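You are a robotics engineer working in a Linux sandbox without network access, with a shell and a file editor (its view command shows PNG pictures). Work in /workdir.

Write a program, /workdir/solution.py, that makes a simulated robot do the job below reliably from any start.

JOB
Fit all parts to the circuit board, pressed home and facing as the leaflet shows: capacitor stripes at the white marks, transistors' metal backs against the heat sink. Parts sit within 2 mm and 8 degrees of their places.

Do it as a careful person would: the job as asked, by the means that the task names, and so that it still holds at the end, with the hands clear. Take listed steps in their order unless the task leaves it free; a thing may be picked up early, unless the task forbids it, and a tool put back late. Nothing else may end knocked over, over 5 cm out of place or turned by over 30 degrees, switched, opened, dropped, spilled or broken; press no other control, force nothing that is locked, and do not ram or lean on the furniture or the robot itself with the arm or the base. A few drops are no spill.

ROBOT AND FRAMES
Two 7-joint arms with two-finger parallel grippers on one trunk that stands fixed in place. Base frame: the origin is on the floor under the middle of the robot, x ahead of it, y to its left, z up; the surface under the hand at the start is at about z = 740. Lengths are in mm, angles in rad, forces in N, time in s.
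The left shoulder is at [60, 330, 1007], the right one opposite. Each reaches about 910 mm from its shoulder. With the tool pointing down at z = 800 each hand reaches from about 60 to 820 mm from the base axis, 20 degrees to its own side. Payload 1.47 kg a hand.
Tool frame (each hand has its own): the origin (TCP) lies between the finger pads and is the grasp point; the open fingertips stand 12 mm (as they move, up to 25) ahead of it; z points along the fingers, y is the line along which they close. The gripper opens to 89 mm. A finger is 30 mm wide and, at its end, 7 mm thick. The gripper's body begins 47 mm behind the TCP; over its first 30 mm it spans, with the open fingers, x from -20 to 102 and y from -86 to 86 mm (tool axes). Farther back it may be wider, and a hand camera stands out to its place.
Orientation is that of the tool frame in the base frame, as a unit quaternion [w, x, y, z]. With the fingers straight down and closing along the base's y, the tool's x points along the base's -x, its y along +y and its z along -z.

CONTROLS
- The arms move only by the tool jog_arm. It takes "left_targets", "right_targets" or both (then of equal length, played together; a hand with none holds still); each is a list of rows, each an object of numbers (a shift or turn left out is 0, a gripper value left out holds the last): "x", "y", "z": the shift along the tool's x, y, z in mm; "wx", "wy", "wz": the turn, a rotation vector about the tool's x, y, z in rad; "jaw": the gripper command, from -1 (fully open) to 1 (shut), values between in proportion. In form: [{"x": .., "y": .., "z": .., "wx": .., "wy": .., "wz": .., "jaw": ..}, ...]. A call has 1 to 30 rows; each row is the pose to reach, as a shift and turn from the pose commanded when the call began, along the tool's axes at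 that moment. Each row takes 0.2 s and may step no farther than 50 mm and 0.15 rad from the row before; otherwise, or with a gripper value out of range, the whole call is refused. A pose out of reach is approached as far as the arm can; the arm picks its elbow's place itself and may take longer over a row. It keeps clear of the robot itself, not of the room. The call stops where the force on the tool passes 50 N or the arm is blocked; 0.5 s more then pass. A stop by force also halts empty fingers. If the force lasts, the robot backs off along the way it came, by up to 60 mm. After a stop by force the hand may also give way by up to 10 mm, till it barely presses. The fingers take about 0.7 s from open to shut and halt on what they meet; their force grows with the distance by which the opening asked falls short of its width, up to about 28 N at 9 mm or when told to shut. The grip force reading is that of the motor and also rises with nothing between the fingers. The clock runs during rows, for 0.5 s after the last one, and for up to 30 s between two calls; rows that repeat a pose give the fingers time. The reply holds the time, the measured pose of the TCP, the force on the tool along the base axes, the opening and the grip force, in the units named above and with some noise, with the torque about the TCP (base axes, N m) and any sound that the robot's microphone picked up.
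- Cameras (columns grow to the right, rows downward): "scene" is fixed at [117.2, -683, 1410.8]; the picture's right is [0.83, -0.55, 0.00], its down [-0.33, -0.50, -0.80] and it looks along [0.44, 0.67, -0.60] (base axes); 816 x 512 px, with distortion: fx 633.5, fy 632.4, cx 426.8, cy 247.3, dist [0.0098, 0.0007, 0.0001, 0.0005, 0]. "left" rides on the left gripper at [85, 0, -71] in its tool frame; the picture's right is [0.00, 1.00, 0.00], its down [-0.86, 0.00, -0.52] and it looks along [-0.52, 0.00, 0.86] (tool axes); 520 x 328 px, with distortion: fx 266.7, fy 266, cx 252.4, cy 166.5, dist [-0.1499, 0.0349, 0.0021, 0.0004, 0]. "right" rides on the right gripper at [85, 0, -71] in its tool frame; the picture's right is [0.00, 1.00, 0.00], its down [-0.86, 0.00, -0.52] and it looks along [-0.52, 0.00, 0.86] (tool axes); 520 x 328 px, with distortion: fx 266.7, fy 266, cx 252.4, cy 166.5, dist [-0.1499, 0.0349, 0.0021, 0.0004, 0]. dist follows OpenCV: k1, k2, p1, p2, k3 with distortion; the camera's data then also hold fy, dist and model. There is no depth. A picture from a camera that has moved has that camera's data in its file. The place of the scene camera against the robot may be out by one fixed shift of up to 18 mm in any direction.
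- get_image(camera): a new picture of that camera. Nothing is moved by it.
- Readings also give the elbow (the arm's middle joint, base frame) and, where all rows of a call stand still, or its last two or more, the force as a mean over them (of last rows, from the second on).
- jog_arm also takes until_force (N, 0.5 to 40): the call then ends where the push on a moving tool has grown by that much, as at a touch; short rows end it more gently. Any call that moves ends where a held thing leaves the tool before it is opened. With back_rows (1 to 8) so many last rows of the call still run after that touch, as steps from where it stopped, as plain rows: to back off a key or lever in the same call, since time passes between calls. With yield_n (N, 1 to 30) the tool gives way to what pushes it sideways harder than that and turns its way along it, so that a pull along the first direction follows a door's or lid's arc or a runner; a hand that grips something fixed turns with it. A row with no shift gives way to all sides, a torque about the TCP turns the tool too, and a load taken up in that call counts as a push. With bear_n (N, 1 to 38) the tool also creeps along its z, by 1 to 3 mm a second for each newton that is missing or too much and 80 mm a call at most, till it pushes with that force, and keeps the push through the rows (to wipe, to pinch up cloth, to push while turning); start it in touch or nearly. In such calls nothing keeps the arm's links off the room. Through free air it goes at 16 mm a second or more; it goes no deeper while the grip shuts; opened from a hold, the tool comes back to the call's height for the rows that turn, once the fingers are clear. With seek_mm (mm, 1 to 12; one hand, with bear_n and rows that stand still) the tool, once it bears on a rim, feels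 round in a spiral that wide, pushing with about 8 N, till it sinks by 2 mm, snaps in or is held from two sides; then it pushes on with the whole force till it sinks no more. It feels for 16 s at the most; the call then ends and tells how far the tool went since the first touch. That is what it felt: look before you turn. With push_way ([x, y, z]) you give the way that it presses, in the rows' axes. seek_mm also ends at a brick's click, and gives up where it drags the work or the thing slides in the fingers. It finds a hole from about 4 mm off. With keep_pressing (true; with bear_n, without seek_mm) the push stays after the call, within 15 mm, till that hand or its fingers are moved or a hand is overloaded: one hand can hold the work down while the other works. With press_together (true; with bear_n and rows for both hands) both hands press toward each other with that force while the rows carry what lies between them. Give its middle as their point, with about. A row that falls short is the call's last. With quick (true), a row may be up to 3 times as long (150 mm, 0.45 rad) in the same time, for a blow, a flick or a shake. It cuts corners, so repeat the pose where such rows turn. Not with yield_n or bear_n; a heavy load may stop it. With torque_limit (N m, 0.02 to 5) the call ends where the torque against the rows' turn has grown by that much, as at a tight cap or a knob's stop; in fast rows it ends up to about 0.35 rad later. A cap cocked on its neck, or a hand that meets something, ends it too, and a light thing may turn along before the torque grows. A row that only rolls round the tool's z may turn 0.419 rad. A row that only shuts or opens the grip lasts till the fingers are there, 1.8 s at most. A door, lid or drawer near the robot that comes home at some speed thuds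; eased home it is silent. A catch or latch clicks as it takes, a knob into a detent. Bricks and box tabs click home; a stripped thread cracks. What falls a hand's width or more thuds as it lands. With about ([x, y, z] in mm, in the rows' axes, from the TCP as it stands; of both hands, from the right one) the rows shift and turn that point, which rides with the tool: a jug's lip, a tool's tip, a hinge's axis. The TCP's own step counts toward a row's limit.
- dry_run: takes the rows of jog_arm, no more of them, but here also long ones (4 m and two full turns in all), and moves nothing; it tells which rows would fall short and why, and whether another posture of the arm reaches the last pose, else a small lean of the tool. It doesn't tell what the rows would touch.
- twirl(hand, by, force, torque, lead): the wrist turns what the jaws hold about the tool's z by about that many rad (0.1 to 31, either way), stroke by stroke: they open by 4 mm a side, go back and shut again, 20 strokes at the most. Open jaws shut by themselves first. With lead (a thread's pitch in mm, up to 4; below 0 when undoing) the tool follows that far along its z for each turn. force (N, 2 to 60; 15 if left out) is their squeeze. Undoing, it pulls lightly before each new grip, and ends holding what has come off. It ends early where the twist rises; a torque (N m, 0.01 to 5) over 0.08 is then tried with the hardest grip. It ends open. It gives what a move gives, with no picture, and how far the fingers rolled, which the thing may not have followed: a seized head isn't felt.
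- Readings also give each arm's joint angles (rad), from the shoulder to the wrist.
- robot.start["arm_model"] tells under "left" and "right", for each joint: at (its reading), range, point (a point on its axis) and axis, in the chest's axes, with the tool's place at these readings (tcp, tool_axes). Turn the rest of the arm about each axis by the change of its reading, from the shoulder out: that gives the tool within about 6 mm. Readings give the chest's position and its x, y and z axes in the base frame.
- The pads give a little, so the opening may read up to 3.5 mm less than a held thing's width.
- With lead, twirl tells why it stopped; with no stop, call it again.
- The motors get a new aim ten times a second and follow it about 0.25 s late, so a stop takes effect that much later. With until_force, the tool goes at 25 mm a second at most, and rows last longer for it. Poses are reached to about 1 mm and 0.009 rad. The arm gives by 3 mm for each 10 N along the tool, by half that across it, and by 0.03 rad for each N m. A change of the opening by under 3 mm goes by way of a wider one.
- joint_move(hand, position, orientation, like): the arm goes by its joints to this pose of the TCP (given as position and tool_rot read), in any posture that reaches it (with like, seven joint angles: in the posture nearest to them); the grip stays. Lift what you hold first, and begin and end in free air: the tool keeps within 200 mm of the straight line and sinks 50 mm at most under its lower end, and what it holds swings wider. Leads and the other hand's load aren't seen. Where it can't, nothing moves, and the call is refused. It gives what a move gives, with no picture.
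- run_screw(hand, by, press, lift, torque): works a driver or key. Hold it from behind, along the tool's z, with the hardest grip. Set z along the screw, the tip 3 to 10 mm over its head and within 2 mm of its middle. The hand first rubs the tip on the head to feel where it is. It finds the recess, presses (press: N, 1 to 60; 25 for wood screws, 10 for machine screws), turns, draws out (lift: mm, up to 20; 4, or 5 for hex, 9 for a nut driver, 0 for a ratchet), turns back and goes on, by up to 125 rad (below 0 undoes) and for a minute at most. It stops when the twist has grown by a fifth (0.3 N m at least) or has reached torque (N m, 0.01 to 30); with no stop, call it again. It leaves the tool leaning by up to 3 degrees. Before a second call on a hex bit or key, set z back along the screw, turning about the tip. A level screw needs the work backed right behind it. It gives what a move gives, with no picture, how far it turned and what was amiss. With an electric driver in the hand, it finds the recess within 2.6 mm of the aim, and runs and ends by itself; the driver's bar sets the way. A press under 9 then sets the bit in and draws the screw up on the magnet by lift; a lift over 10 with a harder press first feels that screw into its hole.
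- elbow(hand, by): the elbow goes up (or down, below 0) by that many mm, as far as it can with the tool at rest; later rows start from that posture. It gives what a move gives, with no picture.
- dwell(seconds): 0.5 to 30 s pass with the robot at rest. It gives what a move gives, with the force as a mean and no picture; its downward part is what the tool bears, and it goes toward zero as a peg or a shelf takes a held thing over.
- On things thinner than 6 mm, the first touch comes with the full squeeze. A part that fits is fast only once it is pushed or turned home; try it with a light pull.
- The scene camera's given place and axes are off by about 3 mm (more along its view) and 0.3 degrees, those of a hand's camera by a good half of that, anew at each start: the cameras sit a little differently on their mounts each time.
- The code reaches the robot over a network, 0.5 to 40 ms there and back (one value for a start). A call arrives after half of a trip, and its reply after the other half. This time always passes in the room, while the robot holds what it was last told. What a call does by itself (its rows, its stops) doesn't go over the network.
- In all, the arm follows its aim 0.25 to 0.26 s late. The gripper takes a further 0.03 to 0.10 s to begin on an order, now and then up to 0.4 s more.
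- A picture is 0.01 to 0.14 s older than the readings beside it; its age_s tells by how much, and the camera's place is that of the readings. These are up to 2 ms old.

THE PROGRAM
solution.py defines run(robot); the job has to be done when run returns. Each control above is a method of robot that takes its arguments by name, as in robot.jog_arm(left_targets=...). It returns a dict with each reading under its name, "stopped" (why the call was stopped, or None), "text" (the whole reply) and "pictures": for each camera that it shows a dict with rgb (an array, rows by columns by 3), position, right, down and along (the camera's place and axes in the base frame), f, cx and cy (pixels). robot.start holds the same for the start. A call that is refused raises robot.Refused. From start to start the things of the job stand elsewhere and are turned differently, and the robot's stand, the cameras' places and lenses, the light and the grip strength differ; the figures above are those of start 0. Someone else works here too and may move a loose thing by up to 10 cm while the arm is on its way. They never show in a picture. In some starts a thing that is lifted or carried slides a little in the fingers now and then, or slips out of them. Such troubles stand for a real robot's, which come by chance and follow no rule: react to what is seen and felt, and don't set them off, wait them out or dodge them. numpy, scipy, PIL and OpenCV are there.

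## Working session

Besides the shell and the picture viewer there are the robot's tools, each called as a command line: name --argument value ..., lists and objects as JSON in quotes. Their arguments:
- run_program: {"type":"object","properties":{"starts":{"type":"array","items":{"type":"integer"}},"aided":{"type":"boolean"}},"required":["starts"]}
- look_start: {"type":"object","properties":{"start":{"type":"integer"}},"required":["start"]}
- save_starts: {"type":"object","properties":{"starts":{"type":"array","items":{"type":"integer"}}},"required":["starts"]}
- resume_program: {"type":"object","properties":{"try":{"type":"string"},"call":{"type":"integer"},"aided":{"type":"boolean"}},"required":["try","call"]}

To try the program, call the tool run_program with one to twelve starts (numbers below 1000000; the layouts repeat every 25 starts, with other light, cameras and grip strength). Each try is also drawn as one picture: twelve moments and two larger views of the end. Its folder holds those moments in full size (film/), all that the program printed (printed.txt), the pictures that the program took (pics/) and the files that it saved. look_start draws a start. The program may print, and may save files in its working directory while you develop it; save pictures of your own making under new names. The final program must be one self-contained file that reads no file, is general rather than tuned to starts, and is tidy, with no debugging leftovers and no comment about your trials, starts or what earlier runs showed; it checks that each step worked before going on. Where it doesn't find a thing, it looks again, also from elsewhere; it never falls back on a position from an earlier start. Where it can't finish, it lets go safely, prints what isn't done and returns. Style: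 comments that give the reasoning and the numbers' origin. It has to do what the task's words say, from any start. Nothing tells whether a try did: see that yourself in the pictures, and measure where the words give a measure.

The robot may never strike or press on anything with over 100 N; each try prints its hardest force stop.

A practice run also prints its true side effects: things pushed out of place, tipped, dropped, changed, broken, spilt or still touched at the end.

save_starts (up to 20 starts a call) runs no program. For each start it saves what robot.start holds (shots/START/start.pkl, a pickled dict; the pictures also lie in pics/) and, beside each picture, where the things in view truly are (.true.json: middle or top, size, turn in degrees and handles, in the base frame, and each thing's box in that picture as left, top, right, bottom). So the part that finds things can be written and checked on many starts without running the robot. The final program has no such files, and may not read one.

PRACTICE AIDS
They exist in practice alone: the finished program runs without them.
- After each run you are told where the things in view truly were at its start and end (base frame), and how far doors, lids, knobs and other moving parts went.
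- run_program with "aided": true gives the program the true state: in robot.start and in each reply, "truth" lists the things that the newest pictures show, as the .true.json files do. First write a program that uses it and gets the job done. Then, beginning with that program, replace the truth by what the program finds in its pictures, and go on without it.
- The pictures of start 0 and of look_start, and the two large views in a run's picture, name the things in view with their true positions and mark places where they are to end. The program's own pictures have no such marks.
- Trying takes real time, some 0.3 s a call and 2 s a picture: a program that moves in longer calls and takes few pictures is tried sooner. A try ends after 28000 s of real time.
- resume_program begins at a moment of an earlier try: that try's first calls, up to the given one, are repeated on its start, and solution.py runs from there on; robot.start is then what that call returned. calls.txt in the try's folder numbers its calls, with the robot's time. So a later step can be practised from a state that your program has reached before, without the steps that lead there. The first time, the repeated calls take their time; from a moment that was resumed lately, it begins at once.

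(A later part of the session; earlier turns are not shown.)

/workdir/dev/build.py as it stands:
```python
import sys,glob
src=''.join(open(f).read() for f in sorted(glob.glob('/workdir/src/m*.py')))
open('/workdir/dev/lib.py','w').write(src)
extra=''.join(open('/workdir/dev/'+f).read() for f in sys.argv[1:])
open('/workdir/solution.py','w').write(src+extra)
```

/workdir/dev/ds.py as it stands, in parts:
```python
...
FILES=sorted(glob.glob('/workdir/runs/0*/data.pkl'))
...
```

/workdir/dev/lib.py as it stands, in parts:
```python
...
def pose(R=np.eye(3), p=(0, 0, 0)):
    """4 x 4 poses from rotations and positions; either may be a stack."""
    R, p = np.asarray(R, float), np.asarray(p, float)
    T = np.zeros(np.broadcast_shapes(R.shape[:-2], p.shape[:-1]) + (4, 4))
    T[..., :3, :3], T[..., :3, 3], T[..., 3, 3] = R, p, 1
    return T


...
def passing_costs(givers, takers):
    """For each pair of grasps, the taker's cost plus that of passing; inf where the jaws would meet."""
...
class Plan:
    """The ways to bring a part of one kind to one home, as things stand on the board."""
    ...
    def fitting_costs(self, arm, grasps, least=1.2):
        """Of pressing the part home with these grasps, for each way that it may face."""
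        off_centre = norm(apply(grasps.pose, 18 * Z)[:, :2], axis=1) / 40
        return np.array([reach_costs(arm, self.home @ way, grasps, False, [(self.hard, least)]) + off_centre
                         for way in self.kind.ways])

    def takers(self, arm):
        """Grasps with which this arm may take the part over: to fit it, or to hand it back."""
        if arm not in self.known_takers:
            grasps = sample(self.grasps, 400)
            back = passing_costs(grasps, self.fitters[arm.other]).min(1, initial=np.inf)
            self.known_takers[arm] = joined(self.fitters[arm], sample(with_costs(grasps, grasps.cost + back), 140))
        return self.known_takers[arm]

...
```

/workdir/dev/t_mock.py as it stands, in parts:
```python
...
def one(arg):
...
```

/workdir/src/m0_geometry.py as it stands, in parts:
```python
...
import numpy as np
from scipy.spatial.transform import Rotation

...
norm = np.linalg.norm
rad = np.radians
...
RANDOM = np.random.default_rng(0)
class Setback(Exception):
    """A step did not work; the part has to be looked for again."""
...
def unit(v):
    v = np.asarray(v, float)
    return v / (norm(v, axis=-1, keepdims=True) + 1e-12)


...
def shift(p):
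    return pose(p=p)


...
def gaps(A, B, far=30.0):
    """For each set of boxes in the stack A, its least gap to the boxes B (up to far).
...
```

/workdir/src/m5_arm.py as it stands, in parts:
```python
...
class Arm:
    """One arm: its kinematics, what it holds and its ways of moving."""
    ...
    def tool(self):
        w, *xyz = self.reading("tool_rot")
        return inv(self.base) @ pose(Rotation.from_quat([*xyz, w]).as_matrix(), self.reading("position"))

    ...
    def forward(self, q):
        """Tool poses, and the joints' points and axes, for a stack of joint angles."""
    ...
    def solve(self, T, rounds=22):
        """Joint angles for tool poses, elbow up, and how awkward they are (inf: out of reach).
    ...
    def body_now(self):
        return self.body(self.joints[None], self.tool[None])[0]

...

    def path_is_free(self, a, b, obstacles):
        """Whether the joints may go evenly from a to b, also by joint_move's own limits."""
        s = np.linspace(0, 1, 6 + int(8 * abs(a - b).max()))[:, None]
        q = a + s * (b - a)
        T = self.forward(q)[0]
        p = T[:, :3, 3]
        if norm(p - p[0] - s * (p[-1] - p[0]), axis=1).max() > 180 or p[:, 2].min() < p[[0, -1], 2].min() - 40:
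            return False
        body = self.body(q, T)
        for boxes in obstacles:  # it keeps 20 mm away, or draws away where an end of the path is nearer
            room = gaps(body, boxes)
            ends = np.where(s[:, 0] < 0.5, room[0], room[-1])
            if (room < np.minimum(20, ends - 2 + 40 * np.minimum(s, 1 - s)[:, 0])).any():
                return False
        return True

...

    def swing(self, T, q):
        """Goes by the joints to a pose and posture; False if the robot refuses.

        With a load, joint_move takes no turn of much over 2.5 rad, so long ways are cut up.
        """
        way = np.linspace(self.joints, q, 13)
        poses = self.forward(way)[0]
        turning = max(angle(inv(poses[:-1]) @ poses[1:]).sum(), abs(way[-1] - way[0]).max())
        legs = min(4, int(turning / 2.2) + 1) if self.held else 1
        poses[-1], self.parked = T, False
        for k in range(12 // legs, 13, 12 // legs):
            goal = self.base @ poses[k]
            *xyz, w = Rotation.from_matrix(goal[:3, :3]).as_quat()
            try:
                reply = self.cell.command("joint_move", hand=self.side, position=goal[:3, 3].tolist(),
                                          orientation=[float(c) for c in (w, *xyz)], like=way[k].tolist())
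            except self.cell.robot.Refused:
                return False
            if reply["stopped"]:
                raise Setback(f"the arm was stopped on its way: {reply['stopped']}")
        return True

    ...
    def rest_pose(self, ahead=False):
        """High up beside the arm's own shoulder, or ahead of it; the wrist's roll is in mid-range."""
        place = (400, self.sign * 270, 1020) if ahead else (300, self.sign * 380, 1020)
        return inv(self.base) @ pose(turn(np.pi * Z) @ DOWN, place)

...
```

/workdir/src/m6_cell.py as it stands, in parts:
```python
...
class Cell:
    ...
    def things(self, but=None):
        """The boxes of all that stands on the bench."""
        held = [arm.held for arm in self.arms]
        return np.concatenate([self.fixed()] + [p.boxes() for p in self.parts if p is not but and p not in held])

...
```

```bash
cd /workdir; cat src/m3*.py src/m4*.py
```

```text
# ---------------------------------------------------------------- pictures

class Picture:
    """A hand camera's picture, with the hands as they stood when it was taken."""

    def __init__(self, shot, arm):
        self.arm, self.shot, self.rgb = arm, shot, shot["rgb"]
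        axes = Rotation.from_matrix(np.c_[shot["right"], shot["down"], shot["along"]])
        self.reported = pose(axes.as_matrix(), shot["position"])
        self.hands = np.concatenate([placed(arm.tool, hand_boxes(arm.width)[:FINGER_BOXES]),
                                     placed(arm.other.tool, hand_boxes(arm.other.width))])

    @property
    def eye(self):
        return inv(self.arm.base) @ self.reported @ self.arm.mount

    def project(self, points, eye=None):
        """Pixels of points, by OpenCV's lens model; far outside for what is out of view."""
        eye = self.eye if eye is None else eye
        c = (points - eye[:3, 3]) @ eye[:3, :3]
        depth = np.maximum(c[..., 2], 1e-3)
        x, y = c[..., 0] / depth, c[..., 1] / depth
        r = np.minimum(x * x + y * y, 3)
        s = self.shot
        k1, k2, p1, p2, k3 = s["dist"]
        g = 1 + r * (k1 + r * (k2 + r * k3))
        u = s["cx"] + s["f"] * (x * g + 2 * p1 * x * y + p2 * (r + 2 * x * x))
        v = s["cy"] + s["fy"] * (y * g + p1 * (r + 2 * y * y) + 2 * p2 * x * y)
        return np.where(r[..., None] < 3, np.stack([u, v], -1), -1000)

    def sample(self, points, how=cv2.INTER_CUBIC):
        """The colours at a grid of points, and which of the points are in the picture."""
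        at = self.project(points).astype(np.float32)
        inside = ((at > 1) & (at < np.array(self.rgb.shape[1::-1]) - 2)).all(-1)
        return cv2.remap(self.rgb, at, None, how, borderMode=cv2.BORDER_REPLICATE), inside

    def in_sight(self, points, boxes=()):
        """Which points are in the picture and hidden neither by a hand nor by these boxes."""
        flat, eye = points.reshape(-1, 3), self.eye[:3, 3]
        depth, _ = cast(eye, unit(flat - eye), [*self.hands, *boxes])
        at = self.project(flat)
        inside = ((at > 1) & (at < np.array(self.rgb.shape[1::-1]) - 2)).all(-1)
        return (inside & (depth > norm(flat - eye, axis=1))).reshape(points.shape[:-1])


def level_grid(centre, xs, ys):
    """Points of a level plane: rows go along y, columns along x."""
    return np.asarray(centre, float) + xs[None, :, None] * X + ys[:, None, None] * Y


def colour_features(rgb):
    """Log brightness, and the logs of red and blue against green, which shade leaves alone.

    The 10 grey levels added keep the grain of dark pixels from looking like colour.
    """
    log = np.log(np.asarray(rgb, np.float32) + 10)
    return np.stack([log.mean(-1), log[..., 0] - log[..., 1], log[..., 2] - log[..., 1]], -1)


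def rough_board_poses(picture):
    """Poses of the green patches that have the bare board's size, 130 x 210, nearest first."""
    xs, ys = np.arange(200, 1000, 2.0), np.arange(-500, 500, 2.0)
    rgb, inside = picture.sample(level_grid((0, 0, 0), xs, ys), cv2.INTER_LINEAR)
    f = colour_features(rgb)
    green = (inside & (f[..., 1] < -0.15) & (f[..., 2] < -0.04)).astype(np.uint8)
    green = cv2.morphologyEx(green, cv2.MORPH_CLOSE, np.ones((3, 3), np.uint8))
    green = cv2.morphologyEx(green, cv2.MORPH_OPEN, np.ones((3, 3), np.uint8))
    found = []
    for outline in cv2.findContours(green, cv2.RETR_EXTERNAL, cv2.CHAIN_APPROX_SIMPLE)[0]:
        (i, j), sides, degrees = cv2.minAreaRect(outline)
        if abs(2 * np.sort(sides) - [130, 210]).max() < 30:
            yaw = rad((degrees + 45) % 90 - 45)
            found.append(pose(turn(yaw * Z), (xs[0] + 2 * i, ys[0] + 2 * j, 0)))
    return sorted(found, key=lambda T: T[0, 3])


def ring_pattern_shift(picture, reach=16):
    """Where the pattern of all rings lies against its expected place, to half a mm."""
    steps = np.arange(-115, 115, 0.5)
    grey = picture.sample(level_grid((0, 0, 0), steps, steps))[0][..., ::2].mean(2).astype(np.uint8)
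    bright = np.clip(grey.astype(np.float32) - cv2.medianBlur(grey, 21), 0, 40)
    pattern = np.zeros_like(bright)
    for x, y, r in RINGS:
        d = np.hypot(steps[None] - x, steps[:, None] - y) / r
        pattern += np.select([d < 0.5, d < 1, d < 1.4], [-1, 1, -0.5]).astype(np.float32)
    m = 2 * reach
    i, j = cv2.minMaxLoc(cv2.matchTemplate(bright, pattern[m:-m, m:-m], cv2.TM_CCORR))[3]
    return np.array([i - m, j - m, 0]) / 2


def find_rings(picture, offset, reach):
    """Indices and pixels of the rings that are seen within reach of their expected places."""
    step, indices, pixels = 0.125, [], []
    for k in np.flatnonzero(picture.in_sight(RING_POINTS + offset)):
        r, centre = RINGS[k, 2], RING_POINTS[k] + offset
        near, wide = np.arange(-r - 0.5, r + 0.51, step), np.arange(-r - 0.5 - reach, r + 0.51 + reach, step)
        d = np.hypot(*np.meshgrid(near, near))
        ring = cv2.GaussianBlur((0.25 + 0.75 * (d < r) - (d < r / 2)).astype(np.float32), (0, 0), 0.3 / step)
        grey = picture.sample(level_grid(centre, wide, wide))[0][..., ::2].mean(2, dtype=np.float32)
        match = cv2.matchTemplate(grey, ring, cv2.TM_CCOEFF_NORMED)
        _, best, _, (i, j) = cv2.minMaxLoc(match)
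        if best > 0.65 and 0 < min(i, j) and max(i, j) < len(match) - 1:
            di, dj = ((a - c) / (2 * (a + c - 2 * best) - 1e-9)
                      for a, _, c in (match[j, i - 1:i + 2], match[j - 1:j + 2, i]))
            indices.append(k)
            pixels.append(picture.project(centre + np.array([i + di, j + dj, 0]) * step - reach * (X + Y)))
    return np.array(indices, int), np.array(pixels).reshape(-1, 2)


def calibrate(arm, pictures):
    """Fits the camera's place on its mount and the board's pose to the rings in the pictures.

    Returns the number of pictures that agree with the result. Angles are scaled by the
    200 mm viewing distance, so that all ten unknowns are in mm. A roll of the camera looks
    much like a turn of the board; by the task it is under 0.2 degrees, so it is held small.
    """
    base, stiffness = arm.base, np.repeat([0.05, 0.4, 2.0], [4, 3, 3])

    def poses(x):
        return base @ pose(turn(x[3] / 200 * Z), x[:3]), pose(turn(x[7:] / 200), x[4:7])

    def errors(x):
        b, m = poses(x)
        return [p.project(RING_POINTS[k], inv(b) @ p.reported @ m) - at for p, k, at in seen]

    def residuals(x):
        return np.r_[np.concatenate(errors(x)).ravel() * weights, stiffness * x]

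    x, seen = np.zeros(10), []
    for reach in (2.0, 1.5):
        seen = [(p, *find_rings(p, ring_pattern_shift(p) if reach == 2 else 0, reach)) for p in pictures]
        seen = [s for s in seen if len(s[1]) >= 6]
        if not seen:
            return 0
        weights = 1.0
        for _ in range(4):
            x = gauss_newton(residuals, x, 2)
            weights = 1 / np.hypot(1, np.concatenate(errors(x)).ravel() / 0.5)
        arm.set_frames(*poses(x))
    return sum(np.median(norm(e, axis=1)) < 0.8 for e in errors(x))


def find_leaflet(pictures):
    """The pose of the leaflet's foot: pale paper just inside its outline, wood just outside."""
    foot, side = np.linspace(-200, 200, 21), np.linspace(15, 120, 8)
    inner = [(0, y, 5) for y in foot] + [(0, s * 205, z) for s in (1, -1) for z in side]
    outer = [(0, y, -6) for y in foot] + [(0, s * 217, z) for s in (1, -1) for z in side]
    points = np.array(inner + outer) @ LEAFLET_LEAN.T
    signs = np.repeat([1.0, -1.0], len(inner))
    maps = []
    for p in pictures:
        f = colour_features(cv2.blur(p.rgb, (3, 3)))
        paper = np.clip((0.3 - abs(f[..., 1]) - abs(f[..., 2])) / 0.1, -1, 1)
        maps.append(paper * (f[..., 0] > np.median(f[..., 0]) - 0.6))  # the dark fingers say nothing

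    def poses(x):
        return pose(turn(x[:, 2:] / 200 * Z), np.c_[x[:, :2], np.full(len(x), TABLE)])

    def score(x):
        at = apply(poses(x), points)
        return sum(cv2.remap(m, p.project(at).astype(np.float32), None, cv2.INTER_LINEAR) @ signs
                   for p, m in zip(pictures, maps))

    x = RANDOM.uniform((140, -300, -70), (400, 300, 70), (4000, 3))
    for spread in (25, 12, 6, 3, 1.5):
        best = x[np.argsort(-score(x))[:30]]
        x = np.r_[best, np.repeat(best, 15, 0) + RANDOM.normal(0, spread, (450, 3)) * (0.5, 2, 0.7)]
    scores = score(x)
    return poses(x)[scores.argmax()], scores.max() / len(points)


def colour_balance(pictures):
    """How a camera's colours are off, from the pink foam pads, which are large and plain."""
    steps = np.arange(-80, 81, 10.0)
    points = np.concatenate([level_grid(pad, steps, steps) for pad in FOAM_PADS])
    pink = np.concatenate([p.sample(points)[0][p.in_sight(points)] for p in pictures])
    return np.median(colour_features(pink), 0) - (5.05, 0.34, 0.05)


# ---------------------------------------------------------------- fitting models to pictures

# How each material looks, fitted to pictures of parts in known poses; all in hundredths.
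# First how often it shows fine bright detail. Then its colours in light, in shade and where
# it mirrors the bench, each as: share, the three colour features, the spread in brightness
# and the spread in the other two.
COLOURS = {
    UNKNOWN: (30, "60 480 3 -3 50 10, 40 440 0 -10 80 70"),
    FINGER: (10, "100 370 2 0 35 8"),
    WOOD: (4, "89 464 19 -30 26 5, 9 389 20 -29 29 6, 2 372 29 -46 31 7"),
    MAT: (4, "94 462 -20 13 24 4, 4 384 -19 13 23 6, 2 413 -4 8 46 7"),
    FOAM: (4, "92 495 35 5 20 4, 4 455 35 6 35 4, 4 426 35 6 24 4"),
    PCB: (16, "50 425 -74 -46 20 9, 30 443 -49 -36 25 8, 20 487 -20 -20 32 10"),
    STEEL: (4, "90 501 0 -2 34 5, 7 466 -12 0 21 10, 4 406 -40 -26 41 17"),
    BLACK: (14, "46 397 5 -2 39 7, 23 394 30 4 57 7, 15 363 18 -16 38 18, 10 376 -16 11 38 6, 6 392 -44 -40 42 13"),
    METAL: (31, "72 459 37 3 21 4, 18 456 -7 -9 36 11, 8 429 -40 -30 31 13, 2 392 42 4 18 5"),
    WHITE: (29, "72 497 2 1 30 6, 28 441 11 -7 27 17"),
    BLUE: (14, "32 416 -8 43 27 9, 31 426 7 23 45 13, 30 415 -25 56 21 8, 8 423 15 -9 35 8"),
    GREEN: (22, "50 447 -70 -50 25 7, 28 392 -51 -33 34 19, 22 480 -46 -36 21 8"),
    RED: (14, "49 376 89 10 30 7, 30 403 69 6 38 8, 21 445 36 -6 36 13"),
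    YELLOW: (17, "53 479 15 -118 21 10, 26 480 14 -77 36 10, 21 498 4 -27 51 12"),
    ORANGE: (14, "47 454 55 -57 24 8, 30 443 63 -84 24 9, 23 474 31 -22 51 14"),
    COPPER: (61, "60 434 33 -64 28 14, 27 376 52 -72 35 22, 12 408 20 -19 41 16"),
    GOLD: (17, "50 441 27 -77 26 9, 37 434 41 -50 31 16, 9 400 39 -106 19 7, 3 529 11 -48 25 10"),
    FINS: (86, "35 450 23 -61 28 8, 30 348 44 -123 24 14, 25 396 34 -85 28 11, 11 430 29 -40 69 18"),
    PRINT: (89, "91 458 1 -3 43 4, 9 384 13 -19 33 6"),
    PIN: (50, "56 487 1 -4 40 7, 24 427 1 -10 36 26, 21 461 10 -15 26 7"),
}
DETAIL = np.float32([COLOURS[stuff][0] / 100 for stuff in sorted(COLOURS)])
COLOUR_LOW, COLOUR_STEP, COLOUR_BINS = np.array([2.3, -1.6, -2.4]), np.array([0.15, 0.05, 0.05]), (23, 68, 76)


def colour_tables():
    """For each material, how likely each bin of colour features is."""
    f = COLOUR_LOW + COLOUR_STEP * (np.indices(COLOUR_BINS).reshape(3, -1).T + 0.5)
    tables = np.zeros((len(COLOURS), len(f)), np.float32)
    for stuff, (_, rows) in COLOURS.items():
        for share, *mean, shade, hue in np.array([row.split() for row in rows.split(",")], float) / 100:
            tables[stuff] += share / (shade * hue ** 2) * np.exp(-(((f - mean) / (shade, hue, hue)) ** 2).sum(1) / 2)
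    return tables


LIKELIHOOD = colour_tables()


class View:
    """A picture round one place, as an ideal camera aimed at it would see it.

    boxes are the known things, which hide a part or are its background. Poses are reckoned
    in frame; for a part in the fingers that is the holder's tool frame.
    """

    def __init__(self, picture, centre, radius, boxes, frame=np.eye(4), zoom=1.25, other_arm=False):
        eye = picture.eye
        place, distance = eye[:3, 3], norm(centre - eye[:3, 3])
        camera = pose(facing(centre - place, eye[:3, 0]), place)
        self.camera = inv(frame) @ camera
        self.drift = frame[:3, :3].T * other_arm  # how an error between the arms' frames would move it
        self.focal = zoom * picture.shot["f"]
        self.half = int(self.focal * min(1.0, radius / distance))
        steps = np.arange(-self.half, self.half + 1) / self.focal
        rays = unit(level_grid(Z, steps, steps))
        slant, rays = np.float32(rays[..., 2]), np.float32(rays @ camera[:3, :3].T)
        rgb, inside = picture.sample(place + rays)
        self.rgb = cv2.GaussianBlur(np.float32(rgb), (0, 0), 0.6)
        self.features = colour_features(rgb) - picture.arm.balance
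        bins = ((self.features - COLOUR_LOW) / COLOUR_STEP).astype(int)
        self.bins = np.ravel_multi_index(bins.reshape(-1, 3).T, COLOUR_BINS, mode="clip")
        # Bright detail under 4.5 mm wide: print, fins and pins. Steps between plain areas don't count.
        size = 2 * int(2.25 * self.focal / distance + 0.5) + 1
        fine = cv2.morphologyEx(cv2.GaussianBlur(np.float32(self.features[..., 0]), (0, 0), 0.6),
                                cv2.MORPH_TOPHAT, np.ones((size, size), np.uint8))
        self.detail = np.clip(cv2.dilate(fine, np.ones((3, 3), np.uint8)).ravel() / 0.2 - 0.5, 0, 1)
        # One ray serves four pixels, to save time.
        reach, stuff = (a.reshape(self.half + 1, -1).repeat(2, 0).repeat(2, 1)[1:, 1:]
                        for a in cast(place, rays[::2, ::2].reshape(-1, 3), [*picture.hands, *boxes]))
        self.depth, self.stuff = reach * slant * inside, stuff.ravel()
        self.nearest = cv2.erode(self.depth, np.ones((5, 5), np.uint8))
        # The sides and feet of the bench's steps lie in deep shade, so black means nothing there.
        points = (place + rays * reach[..., None]).reshape(-1, 3)
        crevice = support(points, RIMS) > points[:, 2] + 1
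        self.background = (0.75 * self.likelihood(self.stuff) + crevice * self.likelihood(BLACK) + 0.002
                           + 0.25 * self.likelihood(np.c_[[UNKNOWN, WOOD, MAT, FOAM]]).mean(0))
        self.cache = {}

    def likelihood(self, stuff):
        return LIKELIHOOD[stuff, self.bins] * (1 - DETAIL[stuff] + (2 * DETAIL[stuff] - 1) * self.detail)

    def evidence(self, kind):
        """Per material and pixel, the log odds of the part against the background (about -3 to 3)."""
        if kind not in self.cache:
            own = self.likelihood(np.c_[kind.materials])
            self.cache = {kind: np.float32(np.log(own / (self.background + 0.05 * own.sum(0)) + 0.04))}
        return self.cache[kind]

    def project(self, points, T):
        """Columns, rows and depths of a part's points, for a pose or a stack of poses."""
        M = np.float32(inv(self.camera) @ T)
        c = M[..., :3, :3] @ np.float32(points.T) + M[..., :3, 3:]
        scale = self.focal / np.maximum(c[..., 2, :], 1)
        return c[..., 0, :] * scale + self.half, c[..., 1, :] * scale + self.half, c[..., 2, :]

    def pixel(self, u, v):
        size = 2 * self.half + 1
        return np.clip(v + 0.5, 0, size - 1).astype(np.int32) * size + np.clip(u + 0.5, 0, size - 1).astype(np.int32)

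    def eye_from(self, T):
        """The camera's place in the part's frame."""
        return ((self.camera[:3, 3] - T[..., :3, 3])[..., None, :] @ T[..., :3, :3])[..., 0, :]


def quick_scores(kind, T, views):
    """For a stack of poses, the colour evidence summed over the area that the part would cover."""
    total = np.zeros(len(T))
    for view, k in itertools.product(views, range(0, len(T), 400)):
        some = T[k:k + 400]
        u, v, depth = view.project(kind.points[kind.few], some)
        at = view.pixel(u, v)
        odds = view.evidence(kind).ravel()[at + kind.layers[kind.few] * view.depth.size]
        areas = kind.few_areas[((view.eye_from(some) - kind.middle) @ AROUND.T).argmax(1)]
        total[k:k + 400] += (odds * areas * (depth < view.depth.ravel()[at] + 3)).sum(1)
    return total / len(views)


def jiggle(kind, T, by_mm, by_rad):
    """The poses, each shifted and turned about the part's middle at random."""
    middle = apply(T, kind.middle)
    spin = RANDOM.normal(0, by_rad, middle.shape)
    spin[:, [0, 2]] *= min(1, 25 / kind.radius)  # a long part's ends would swing far
    R = T[:, :3, :3] @ turn(spin)
    return pose(R, middle + RANDOM.normal(0, by_mm, middle.shape) - R @ kind.middle)


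def climb(kind, T, score, schedule):
    """Improves each pose by random steps; schedule rows are (poses kept, step in mm, step in rad)."""
    value = score(T)
    for keep, by_mm, by_rad in schedule:
        order = np.argsort(-value)[:keep]
        T, value = T[order], value[order]
        trial = jiggle(kind, np.repeat(T, 16, 0), by_mm, by_rad).reshape(len(T), 16, 4, 4)
        values = score(trial.reshape(-1, 4, 4)).reshape(len(T), 16)
        better = np.flatnonzero(values.max(1) > value)
        T[better], value[better] = trial[better, values[better].argmax(1)], values[better].max(1)
    return T[np.argsort(-value)]


def difference(kind, A, B):
    """How far the part's corners lie apart at most between two poses that look different."""
    return min(norm(apply(A, kind.corners) - apply(B @ W, kind.corners), axis=1).max() for W in kind.ways)


def visible_edges(kind, T, view):
    """The rows of kind.edges that show in a view: outlines, and creases of over 20 degrees."""
    eye = view.eye_from(T)
    e = kind.edges
    to = eye - e[:, :3]
    a, b = (to * e[:, 6:9]).sum(1) > 0, (to * e[:, 9:12]).sum(1) > 0
    e = e[(a != b) | (a & b & ((e[:, 6:9] * e[:, 9:12]).sum(1) < 0.94))]
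    u, v, depth = view.project(e[:, :3], T)
    e = e[depth < view.nearest.ravel()[view.pixel(u, v)] + 2.5]
    return e[~kind.hidden(e[:, :3], eye)]


def match_edges(edges, T, view, reach):
    """Looks across each edge for a step in colour within reach pixels.

    Returns the points, the way across, how far that way the step lies (mm), how clear it
    is (0 to 1) and the size of a pixel there.
    """
    points = apply(T, edges[:, :3])
    across = unit(np.cross(edges[:, 3:6] @ T[:3, :3].T, points - view.camera[:3, 3]))
    flat = (across @ view.camera[:3, :3])[:, :2]
    n = unit(flat)
    d, line = np.arange(-reach - 1.5, reach + 1.51, 0.5), 0
    for along in (-0.68, 0.68, 0):  # on the heat sink these lie a third of a fin apart, which evens the fins out
        u, v, depth = view.project(edges[:, :3] + along * edges[:, 3:6] * edges[:, 12:], T)
        line += cv2.remap(view.rgb, np.float32(u[:, None] + d * n[:, :1]), np.float32(v[:, None] + d * n[:, 1:]),
                          cv2.INTER_LINEAR, borderMode=cv2.BORDER_REPLICATE) / 3
    step = norm(line[:, 4:] - line[:, :-4], axis=2)
    contrast = (step / (norm(line[:, 4:] + line[:, :-4], axis=2) / 2 + 60))[:, 1:-1]
    before, here, after = step[:, :-2], step[:, 1:-1], step[:, 2:]
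    offset = d[3:-3] + 0.25 * (after - before) / np.maximum(2 * here - before - after, 1e-6)
    clear = contrast ** 2 / (contrast ** 2 + 0.1 ** 2) * (here >= before) * (here > after)
    k = np.arange(len(edges)), (clear * np.exp(-(d[3:-3] / reach) ** 2)).argmax(1)
    size = depth / view.focal * norm(flat, axis=1)
    return points, across, np.clip(offset[k], -reach - 1, reach + 1) * size, clear[k], size


def refine(kind, T, views, reaches=(4, 3, 3, 2, 2, 2), prior=None):
    """Moves a pose till the model's edges lie on the pictures' edges.

    The unknowns are a shift, a turn about the middle, and an offset between the arms' frames,
    which is seen where the holder has turned between pictures. prior(T) may add weighted
    errors that should be 0. Returns the pose and the views, moved by that offset.
    """
    views, drift = [copy.copy(v) for v in views], np.zeros(3)
    for k, reach in enumerate(reaches):
        if k % 3 == 0:
            edges = [visible_edges(kind, T, v) for v in views]
        middle = apply(T, kind.middle)

        def moved(x):
            return shift(middle + x[:3]) @ pose(turn(x[3:6])) @ shift(-middle) @ T

        H = np.diag([0.3] * 3 + [30.0] * 3 + [1.0] * 3)  # damping; the arms' frames agree to about 1 mm
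        g = np.r_[np.zeros(6), -drift]
        for view, e in zip(views, edges):
            if len(e):
                points, across, miss, clear, size = match_edges(e, T, view, reach)
                J = np.c_[across, np.cross(points - middle, across), -across @ view.drift]
                w = 1.5 * e[:, 12] * clear / (1 + (miss / (0.4 * reach * size)) ** 2)
                H += J.T @ (J * w[:, None])
                g += J.T @ (w * miss)
        if prior:
            r = prior(T)
            J = np.array([(prior(moved(1e-4 * e)) - r) / 1e-4 for e in np.eye(9)]).T
            H, g = H + J.T @ J, g - J.T @ r
        x = np.linalg.solve(H, g)
        T, drift = moved(x), drift + x[6:]
        for view in views:
            view.camera = shift(view.drift @ x[6:]) @ view.camera
    return T, views


class Fit:
    """A pose and how well the pictures bear it out.

    colour: the mean log odds over the area in sight. outline: the share of edges that are found.
    """

    def __init__(self, kind, T, views):
        self.pose, self.views = T, views
        odds, area, found, length = np.zeros((4, len(views)))
        for i, view in enumerate(views):
            eye = view.eye_from(T)
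            w = kind.areas * (unit(eye - kind.points) * kind.normals).sum(1)
            u, v, depth = view.project(kind.points, T)
            at = view.pixel(u, v)
            k = np.flatnonzero((w > 0) & (depth < view.depth.ravel()[at] + 1.5))
            k = k[~kind.hidden(kind.points[k], eye)]
            odds[i], area[i] = view.evidence(kind)[kind.layers[k], at[k]] @ w[k], w[k].sum()
            e = visible_edges(kind, T, view)
            if len(e):
                _, _, miss, clear, size = match_edges(e, T, view, 2)
                found[i], length[i] = e[:, 12] @ (clear * np.exp(-(miss / size / 1.3) ** 2)), e[:, 12].sum()
        self.colours = odds / (area + 20)
        self.colour, self.outline = odds.sum() / (area.sum() + 20), found.sum() / (length.sum() + 10)
        self.quality = min(self.colour / (0.6 if kind.stuff == BLACK else 1.3), self.outline / 0.35)
        self.score = (odds.sum() + 4 * (found.sum() - 0.3 * length.sum())) / len(views)


def best_fit(kind, T, views, doubt, prior=None):
    """The best pose near one of these, or one of its lookalikes; it also tells its lead over the others.

    doubt(T) tells how unlikely poses are of themselves, as a share of the part's area.
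    """
    fits = []

    def score(S):
        return quick_scores(kind, S, views) - kind.areas.sum() * doubt(S)

    def judge(S, views):
        fit = Fit(kind, S, views)
        fit.score -= kind.areas.sum() * doubt(S[None])[0]
        return fit

    def consider(poses, count):
        starts = []
        for S in poses:
            if len(starts) < count and all(difference(kind, S, other) > 3 for other in starts + [f.pose for f in fits]):
                starts.append(S)
        fits.extend(judge(*refine(kind, S, views, prior=prior)) for S in starts)
        return max(fits, key=lambda f: f.score)

    best = consider(climb(kind, T, score, [(60, 3, 0.2), (40, 2.5, 0.15), (30, 2, 0.12), (20, 1.5, 0.1),
                                           (16, 1, 0.07), (12, 1, 0.06), (8, 0.7, 0.04)]), 4)
    best = consider(climb(kind, best.pose @ kind.lookalikes, score, [(24, 1, 0.05), (12, 0.7, 0.04)]), 3)
    # Turned about where it is, the body scores the same, so that pins and marks alone decide.
    alike = best.pose @ kind.lookalikes
    fits += [judge(S, best.views) for S in alike[np.argsort(-score(alike))[:5]]]
    best = judge(*refine(kind, max(fits, key=lambda f: f.score).pose, views, prior=prior))
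    best.lead = min([best.score - f.score for f in fits if difference(kind, f.pose, best.pose) > 8] + [np.inf])
    return best


def fit_on_bench(kind, centre, views, spread, seeds=()):
    """Fits a part that rests on the bench near centre."""
    outer = kind.points[kind.few[::3]]

    def doubt(T):
        # Nothing floats, and nothing sinks in but pins, into the foam or the board.
        points = apply(T, outer)
        floor = support(points)
        over = points[..., 2] - floor
        sunk = np.where((outer[:, 2] < 0) & (floor > MAT_TOP), 0, -over).max(1)
        return 0.05 * np.maximum(sunk - 2, 0) + 0.01 * np.maximum(over.min(1) - 3, 0)

    # Most parts rest on a face; some lean on an edge of the tray or of a foam pad.
    level = (turn(rad(np.arange(0, 90, 10))[:, None] * Z)[:, None] @ CUBE_TURNS).reshape(-1, 3, 3)
    R = np.r_[level, level, level, Rotation.random(600, RANDOM).as_matrix()]
    if kind.radius > 50:  # the heat sink does not stand on end
        R = np.tile(R[abs(R[:, 2, 1]) < 0.3], (3, 1, 1))
    T = jiggle(kind, pose(R, centre - R @ kind.middle), spread, 0.05)
    return best_fit(kind, np.concatenate([T] + [np.repeat(S[None], 3, 0) for S in seeds]), views, doubt)


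def colour_votes(kinds, pictures, boxes):
    """Places above the bench, and for each kind how clearly the pictures show its main colour there."""
    grid = level_grid((0, 0, 0), np.arange(-220, 320, 4.0), np.arange(-540, 540, 4.0)).reshape(-1, 3)
    grid = np.concatenate([grid + (support(grid) + height)[:, None] * Z for height in (4, 11, 18, 24)])
    total, count = np.full((len(kinds), len(grid)), -0.75), 0.5  # what no picture shows is not likely
    for picture in pictures:
        view = View(picture, apply(picture.eye, 300 * Z), np.inf, boxes, zoom=0.9)
        u, v, depth = view.project(grid, np.eye(4))
        at = view.pixel(u, v)
        weight = (1 < depth) * (depth < view.nearest.ravel()[at] + 3) * np.minimum(1, 330 / abs(depth)) ** 3
        count = count + weight
        # The fingers, the leaflet's drawings and the room have all sorts of colours.
        gaudy = np.isin(view.stuff, (UNKNOWN, FINGER, WHITE))
        for row, kind in zip(total, kinds):
            size = int(view.focal / 300 * kind.boxes[0, 3, :3].prod() ** (1 / 3))  # the part's core, from 300 mm
            odds = np.where(gaudy, -1.5, view.evidence(kind)[kind.main]).reshape(view.depth.shape)
            row += weight * cv2.blur(odds, (size, size)).ravel()[at]
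    return grid, total / count


def best_views(pictures, place, radius, boxes, count=4):
    """Views of a place from those pictures that show it largest and from the most different sides."""
    pictures = [p for p in pictures if p.in_sight(place + 12 * AROUND[100::10], boxes).mean() > 0.6]
    rays = np.array([place - p.eye[:3, 3] for p in pictures]).reshape(-1, 3)
    chosen = spread_out(unit(rays), norm(rays, axis=1) / 80, count, enough=0.6)
    return [View(pictures[k], place, radius, boxes) for k in sorted(set(chosen))]


def locate(kind, place, pictures, boxes, spread=3.0, seeds=()):
    """The best fit of a part that rests near a place, or None where no picture shows the place."""
    fit = None
    for _ in range(3):
        views = best_views(pictures, place, kind.radius + 14 + 2 * spread, boxes)
        if not views:
            break
        fit = fit_on_bench(kind, place, views, spread, seeds)
        moved, place, seeds = norm(apply(fit.pose, kind.middle) - place), apply(fit.pose, kind.middle), [fit.pose]
        if moved < 12 or fit.quality < 0.4:  # else the views may have cut the part off
            break
    return fit


def find_parts(wanted, pictures, boxes):
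    """Parts in pictures of the bench, as many as wanted gives for each kind; boxes are the known things.

    The kinds that are hardest to mistake go first; what they cover is then accounted for.
    """
    found = []

    def accept(kind, fit):
        known = np.concatenate([boxes] + [part.boxes() for part in found])
        if sum(part.kind is kind for part in found) < wanted[kind] and gaps(placed(fit.pose, kind.boxes[:1])[None], known) > -6:
            found.append(Part(kind, fit.pose))
            found[-1].fit = fit

    for colours in ((FINS, BLUE, GREEN), (YELLOW, ORANGE, RED, COPPER), (BLACK,)):
        kinds = sorted((k for k in wanted if wanted[k] and k.stuff in colours),
                       key=lambda k: (colours.index(k.stuff), -k.radius))
        grid, votes = colour_votes(kinds, pictures if kinds else [], np.concatenate([boxes] + [p.boxes() for p in found]))
        for kind, value in zip(kinds, votes):
            doubtful = []
            for _ in range(wanted[kind] + 4):
                for part in found:
                    near = np.flatnonzero(value > -1.3)
                    off = abs(apply(inv(part.pose), grid[near]) - part.kind.middle) - part.kind.boxes[0, 3, :3]
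                    value[near[off.max(1) < 4]] = -np.inf
                place = grid[value.argmax()]
                if sum(part.kind is kind for part in found) == wanted[kind] or value.max() < -1.3:
                    break
                value[norm(grid - place, axis=1) < 18] = -np.inf
                fit = locate(kind, place, pictures, np.concatenate([boxes] + [p.boxes() for p in found]), kind.radius / 5)
                if fit and fit.quality > 1.2:
                    accept(kind, fit)
                elif fit and fit.quality > 0.8:
                    doubtful.append(fit)
            for fit in sorted(doubtful, key=lambda f: -f.quality):
                accept(kind, fit)
    return found
```

```bash
cd /workdir; python3 - <<'EOF'
import re
s=open('src/m5_arm.py').read()
a=s.index('    def path_is_free'); b=s.index('    def swing')
new='''    def path_is_free(self, a, b, obstacles, margin):
        """Whether the joints may go evenly from a to b, also by joint_move's own limits."""
        s = np.linspace(0, 1, 6 + int(8 * abs(a - b).max()))[:, None]
        q = a + s * (b - a)
        T = self.forward(q)[0]
        p = T[:, :3, 3]
        if norm(p - p[0] - s * (p[-1] - p[0]), axis=1).max() > 180 or p[:, 2].min() < p[[0, -1], 2].min() - 40:
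            return False
        body = self.body(q, T)
        for boxes in obstacles:  # it keeps the margin, or draws away where an end of the path is nearer
            room = gaps(body, boxes)
            ends = np.where(s[:, 0] < 0.5, room[0], room[-1])
            if (room < np.minimum(margin, ends - 2 + 2 * margin * np.minimum(s, 1 - s)[:, 0])).any():
                return False
        return True

    def way_points(self, T):
        """Where the hand is, T, and poses to go by: at rest, and above, behind and all round these two."""
        ends = np.array([self.tool, T])
        inward = unit((self.shoulder - ends[:, :3, 3]) * (1, 1, 0))
        aside = shift(RANDOM.normal((-20, 30 * self.sign, 50), 50, (7, 1, 3))) @ ends
        return np.concatenate([ends, [self.rest_pose(), self.rest_pose(True)], shift(110 * Z + 60 * inward) @ ends,
                               ends @ shift(-70 * Z), *aside])

    def travel(self, T, margins=(20, 20, 9)):
        """Goes to a pose through free air, by the quickest chain of way points that is clear."""
        stops, obstacles = self.way_points(T), (self.cell.things(), self.cell.unexplored, self.other.body_now())
        q, awkward = self.solve(stops)
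        if np.isinf(awkward[1]):
            raise Setback("a pose is out of reach")
        room = gaps(self.body(q, stops), np.concatenate(obstacles))
        q[0], awkward[0] = self.joints, 0
        awkward[2:][room[2:] < margins[0]] = np.inf
        # A leg takes a second, and another for each rad. Legs are checked only as they are needed.
        times, clear, at = 1 + abs(q[:, None] - q).max(2) + (awkward[:, None] + awkward) / 2, set(), 0
        while at != 1:
            onward, way = dijkstra(times, indices=1, return_predecessors=True)[1], [at]
            while way[-1] not in (1, -9999):
                way.append(onward[way[-1]])
            if way[-1] != 1:
                if len(margins) == 1:
                    raise Setback("no free way for the arm")
                return self.travel(T, margins[1:])
            for a, b in sorted(set(itertools.pairwise(way)) - clear, key=min):
                if not self.path_is_free(q[a], q[b], obstacles, margins[0]):
                    times[a, b] = times[b, a] = np.inf
                    break
                clear.add((a, b))
            else:
                if self.swing(stops[way[1]], q[way[1]]):
                    at = way[1]
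                else:
                    times[at, way[1]] = times[way[1], at] = np.inf

'''
s=s[:a]+new+s[b:]
open('src/m5_arm.py','w').write(s)
s=open('src/m0_geometry.py').read()
s=s.replace("from scipy.spatial.transform","from scipy.sparse.csgraph import dijkstra\nfrom scipy.spatial.transform")
open('src/m0_geometry.py','w').write(s)
EOF
export OMP_NUM_THREADS=1 OPENBLAS_NUM_THREADS=1; python3 dev/build.py x_dev.py; cd dev; time python3 t_mock.py all 0 0 7 8 22; nproc
```

```text
0: sim 1248 calls 585 cpu 57 | 
22: sim 1210 calls 574 cpu 45 | 
7: sim 1346 calls 638 cpu 72 | trans inspect>travel>travel>travel: no free way for the arm | capac : it can't be brought home as it is held
8: sim 1199 calls 565 cpu 63 | 
1
real	2m5.926s
user	4m0.553s
sys	0m1.356s
```

```bash
cd /workdir/dev; export OMP_NUM_THREADS=1 OPENBLAS_NUM_THREADS=1; cat > t_dbg.py <<'EOF'
import sys; sys.argv=['x',sys.argv[1],sys.argv[2],sys.argv[3]]
from t_mock import *
np.set_printoptions(suppress=True,precision=2,linewidth=200)
_t=Arm.travel
def tr(s,T,margins=(20,20,9)):
    try: return _t(s,T,margins)
    except Setback as e:
        if len(margins)==3:
            q,c=s.solve(T[None]); obs=(s.cell.things(),s.cell.unexplored,s.other.body_now())
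            print('FAIL',e,[x.name+':'+str(x.lineno) for x in traceback.extract_stack()[-4:-1]],s.side,'from',s.tool[:3,3],s.tool[:3,2],s.joints,[gaps(s.body_now()[None],o)[0].round(1) for o in obs],'\n  to',T[:3,3],T[:3,2],q[0],c,[gaps(s.body(q,T[None]),o)[0].round(1) for o in obs])
        raise
Arm.travel=tr
_h=Plan.handover
def h(s,giver,held):
    r=_h(s,giver,held)
    if r is None:
        tk=s.takers(giver.other); pc=passing_costs(held,tk)[0]
        print('no handover',s.kind.name,giver.side,held.pose[0][:3,2],held.pose[0][:3,1],held.pose[0][:3,3],'takers',len(tk),np.isfinite(pc).sum(),'fit',s.fitting_costs(giver,held,0)[:,0])
    return r
Plan.handover=h
print(one(([f for f in FILES if f.split('start')[1].split('/')[0]==sys.argv[3]][0],sys.argv[1])))
EOF
python3 t_dbg.py all 0 7
```

```text
FAIL no free way for the arm ['fp:47', 'fit_part:1956', 'inspect:1869'] right from [-242.79 -441.    249.55] [ 0.  0. -1.] [-0.21 -0.83 -0.    2.56 -0.    1.42 -0.21] [np.float64(30.0), np.float64(30.0), np.float64(30.0)] 
  to [-167.32 -198.38  119.82] [ 0.91 -0.   -0.42] [-0.06 -0.61  0.96  2.9  -1.88  0.41 -0.92] [0.14] [np.float64(30.0), np.float64(30.0), np.float64(26.7)]
no handover capacitor right [-0.96 -0.27  0.  ] [-0.03  0.12  0.99] [27.48 24.24 15.03] takers 263 0 fit [inf]
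7: sim 1346 calls 638 cpu 55 | trans inspect>tr>travel>tr>travel>tr>travel: no free way for the arm | capac : it can't be brought home as it is held
```

```bash
cd /workdir; ls runs | tail -12; grep -n -A28 "#### heat sink" runs/012_start8/log.txt | cut -c1-230; grep -n -A40 "#### heat sink" runs/012_start18/log.txt | cut -c1-230
```

```text
009_start7
009_start8
009_start9
010_start1
011_start1
012_start18
012_start8
013_start0
013_start22
013_start8
014_start8
015_start8
145:   476  fill ######## heat sink1 cpu 151 real 813 call 267
146-   476   look_at heat sink [ 83. 310.  13.] z[-0.  0.  1.]
147-   492    = locate transistor q-1.79 c-1.07[-1.6 -1.  -0.6] o0.21 lead22 d[  6.2 -12.8  -9.8] 158.0deg ERR[3.9 3.3 5. ] yaw-156 tilt-54(90)
148-   492    = locate heat sink q1.43 c2.06[2.2 1.9 2.1] o0.50 lead545 d[ 0.3 -0.4 -0.2] 0.3deg ERR[-0.2  0.2  0.4] yaw0 tilt0(0)
149-   492   pick_up left w19.4 cost0.8 z[ 0. -0. -1.] y[1. 0. 0.] tip[ 0.  -0.  16.6] lean0
150-   500    = aim d[-0.1 -0.2 -0.5] 0.0deg q1.68 c2.52[2.5] o0.59 lead0 ERR[-0.3 -0.  -0. ] yaw0 tilt0(0)
151-   506    = close_on width 20.0 of 19.4 off [-0.2 -0.2  0. ]
152-   509   inspect left
153-   509    REFUSED joint_move it found no way there; nothing moved
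154-   514    REFUSED joint_move it found no way there; nothing moved
155-   518    REFUSED joint_move it found no way there; nothing moved
156-   520    REFUSED joint_move it found no way there; nothing moved
157-   520    SETBACK no free way for the arm
158-   520   recover 
159-   520    lay_down 
160-   526     #288 jog_arm left F [-0.3, 0.4, 1.7] w 20.0 [ 39.3 251.2   1.2] stopped in row 8 (left hand): FORCE
161-   526     let_go 
162-   530   look_at heat sink [ 39. 251.  20.] z[0. 0. 1.]
163-   540    = locate terminal q1.41 c1.83[1.7 2.1 1.6] o0.58 lead45 d[ 0.1 -0.  -0.2] 1.2deg ERR[-1.3  0.2 -0.2] yaw-0 tilt-3(90)
164-   540    = locate logic card q1.22 c1.59[1.6] o0.61 lead454 d[-0.2  1.6 -0.5] 2.5deg ERR[-0.   1.5 -0.8] yaw-0 tilt3(0)
165-   540    = locate transistor q-1.91 c-1.14[-1.2 -0.1 -0.9] o0.15 lead14 d[29.2  0.8 -5.8] 137.2deg ERR[37.6 13.8  8.5] yaw-135 tilt-62(90)
166-   540    = locate heat sink q0.22 c0.34[0.4 0.  0.5] o0.08 lead541 d[-28.7   1.8  -3.2] 163.7deg ERR[5.7 1.5 7.2] yaw167 tilt-62(90)
167-   540    = find_parts  MISSING ['heat sink']
168-   540    SETBACK it is not where it was seen
169-   540   recover 
170-   540    overview left
171-   586    overview right
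172-   608    = find_parts  MISSING ['heat sink']
173-   608    overview left
182:   594  fill ######## heat sink1 cpu 200 real 987 call 309
183-   594   look_at heat sink [158. 212. -10.] z[ 0.01  0.   -1.  ]
184-   616    = locate transistor q0.07 c0.04[-0.1  0.1  0.1] o0.67 lead279 d[-1.  -3.7 -0.9] 2.9deg ERR[-1.1  0.8  0.5] yaw1 tilt-2(90)
185-   616    = locate transistor q0.77 c0.46[0.3 0.6 0.4] o0.61 lead281 d[-0.1  0.3 -0.1] 4.9deg ERR[-1.1  1.   0.7] yaw1 tilt-1(90)
186-   616    = locate heat sink q1.46 c2.32[2.1 2.4 2.4] o0.51 lead4370 d[ 0.3 -0.2 -0.4] 0.3deg ERR[-1.2  0.2  0.1] yaw0 tilt-0(180)
187-   616   pick_up left w19.4 cost4.7 z[0. 0. 1.] y[-1.  0.  0.] tip[ 0.  0. 16.] lean0
188-   622    = aim d[-0.   0.  -0.4] 0.0deg q1.03 c2.32[2.3] o0.36 lead0 ERR[-1.2  0.2 -0.3] yaw0 tilt-0(180)
189-   629    = close_on width 20.0 of 19.4 off [-0.6 -0.9  0.2]
190-   632   inspect left
191-   649    = fit_in_hand q1.42 c2.30[2.2 1.9 2.5 2.4] o0.50 lead506 d[-0.7 -1.  -0.9] 0.6deg w21.0 y[-1.    0.    0.01]
192-   649   = inspect ERR[-1.1 -0.3  0.7] yaw-0 tilt0(131)
193-   649   hand_over from left w19.4 cost3.8 z[ 0. -0. -1.] y[-1. -0.  0.] tip[ 0.   0.  21.6] at [-40.  19. 180.]
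194-   649    REFUSED joint_move it found no way there; nothing moved
195-   649    REFUSED joint_move it found no way there; nothing moved
196-   660    = aim d[ 0.5 -0.7 -2.3] 0.0deg q1.66 c2.16[2.2] o0.59 lead0 ERR[ 0.6 -1.6 -0.6] yaw-0 tilt-0(90)
197-   665    = close_on width 19.8 of 19.4 off [-0.6 -0.4 -0.8]
198-   665    let_go 
199-   672   inspect right
200-   686    = fit_in_hand q1.45 c2.17[2.  2.3 2.3 1.8] o0.51 lead202 d[ 1.1 -0.5 -2. ] 0.3deg w20.8 y[-1.    0.   -0.01]
201-   686   = inspect ERR[-1.2 -2.2 -1.3] yaw0 tilt0(42)
202-   686   press_home right lean0
203-   693    #355 joint_move right F [0.1, 0.2, -0.4] w 19.8 [52.3  0.4 51.7] 
204-   695    #356 jog_arm right F [-0.8, -0.1, 0.8] w 19.8 [51.8 -0.5 13.3] 
205-   696    #357 jog_arm right F [-1.1, -0.5, 0.0] w 19.8 [51.9 -0.2 11.6] 
206-   698    #358 jog_arm right F [-0.4, 0.3, -0.1] w 19.8 [52.9  0.2  9.7] stopped in row 6 (right hand): FORCE
207-   705    #359 jog_arm right F [0.3, 1.4, -0.4] w 19.8 [51.6 -4.2  0.9] heard: snap stopped in row 2 (right hand): it sank and bears again, or is held from two sides; the commanded pose is now the measured one
208-   705   = press_home True [-0.4 -4.2  0.9] 0.6deg
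209-   705   let_go 
210-   709   check_fitted 
211-   718    = locate heat sink q0.82 c1.11[ 1.3  1.5 -0. ] o0.29 lead161 d[ 0.6 -5.  -0.1] 22.4deg ERR[ 2.2 -5.   0. ] yaw-0 tilt22(0)
212-   718  fill ######## capacitor1 cpu 211 real 1199 call 368
213-   718   look_at capacitor [ 154. -256.  -19.] z[ 0.97 -0.25 -0.02]
214-   732    = locate orange fuse q1.46 c2.56[2.7 2.7 2.1] o0.51 lead610 d[ 0.7 -0.   0.3] 1.9deg ERR[1.  0.9 0.5] yaw1 tilt1(90)
215-   732    = locate capacitor q1.55 c2.13[2.3 1.5 2.5] o0.54 lead515 d[0.8 0.9 1. ] 0.9deg ERR[0.6 1.1 0.3] yaw-1 tilt0(90)
216-   732   pick_up right w25.0 cost6.6 z[ 0.9 -0.2 -0.3] y[-0.3 -1.   0. ] tip[ 0.  -0.   4.3] lean16
217-   740    = aim d[-2.1  0.2 -3.2] 0.0deg q1.19 c1.55[1.5] o0.58 lead0 ERR[-1.5  1.3 -2.9] yaw-1 tilt0(90)
218-   746    = close_on width 25.1 of 25.0 off [-0.3  0.5 -0.8]
219-   749   inspect right
220-   762    SETBACK no free way for the arm
221-   762   recover 
222-   762    lay_down 
```

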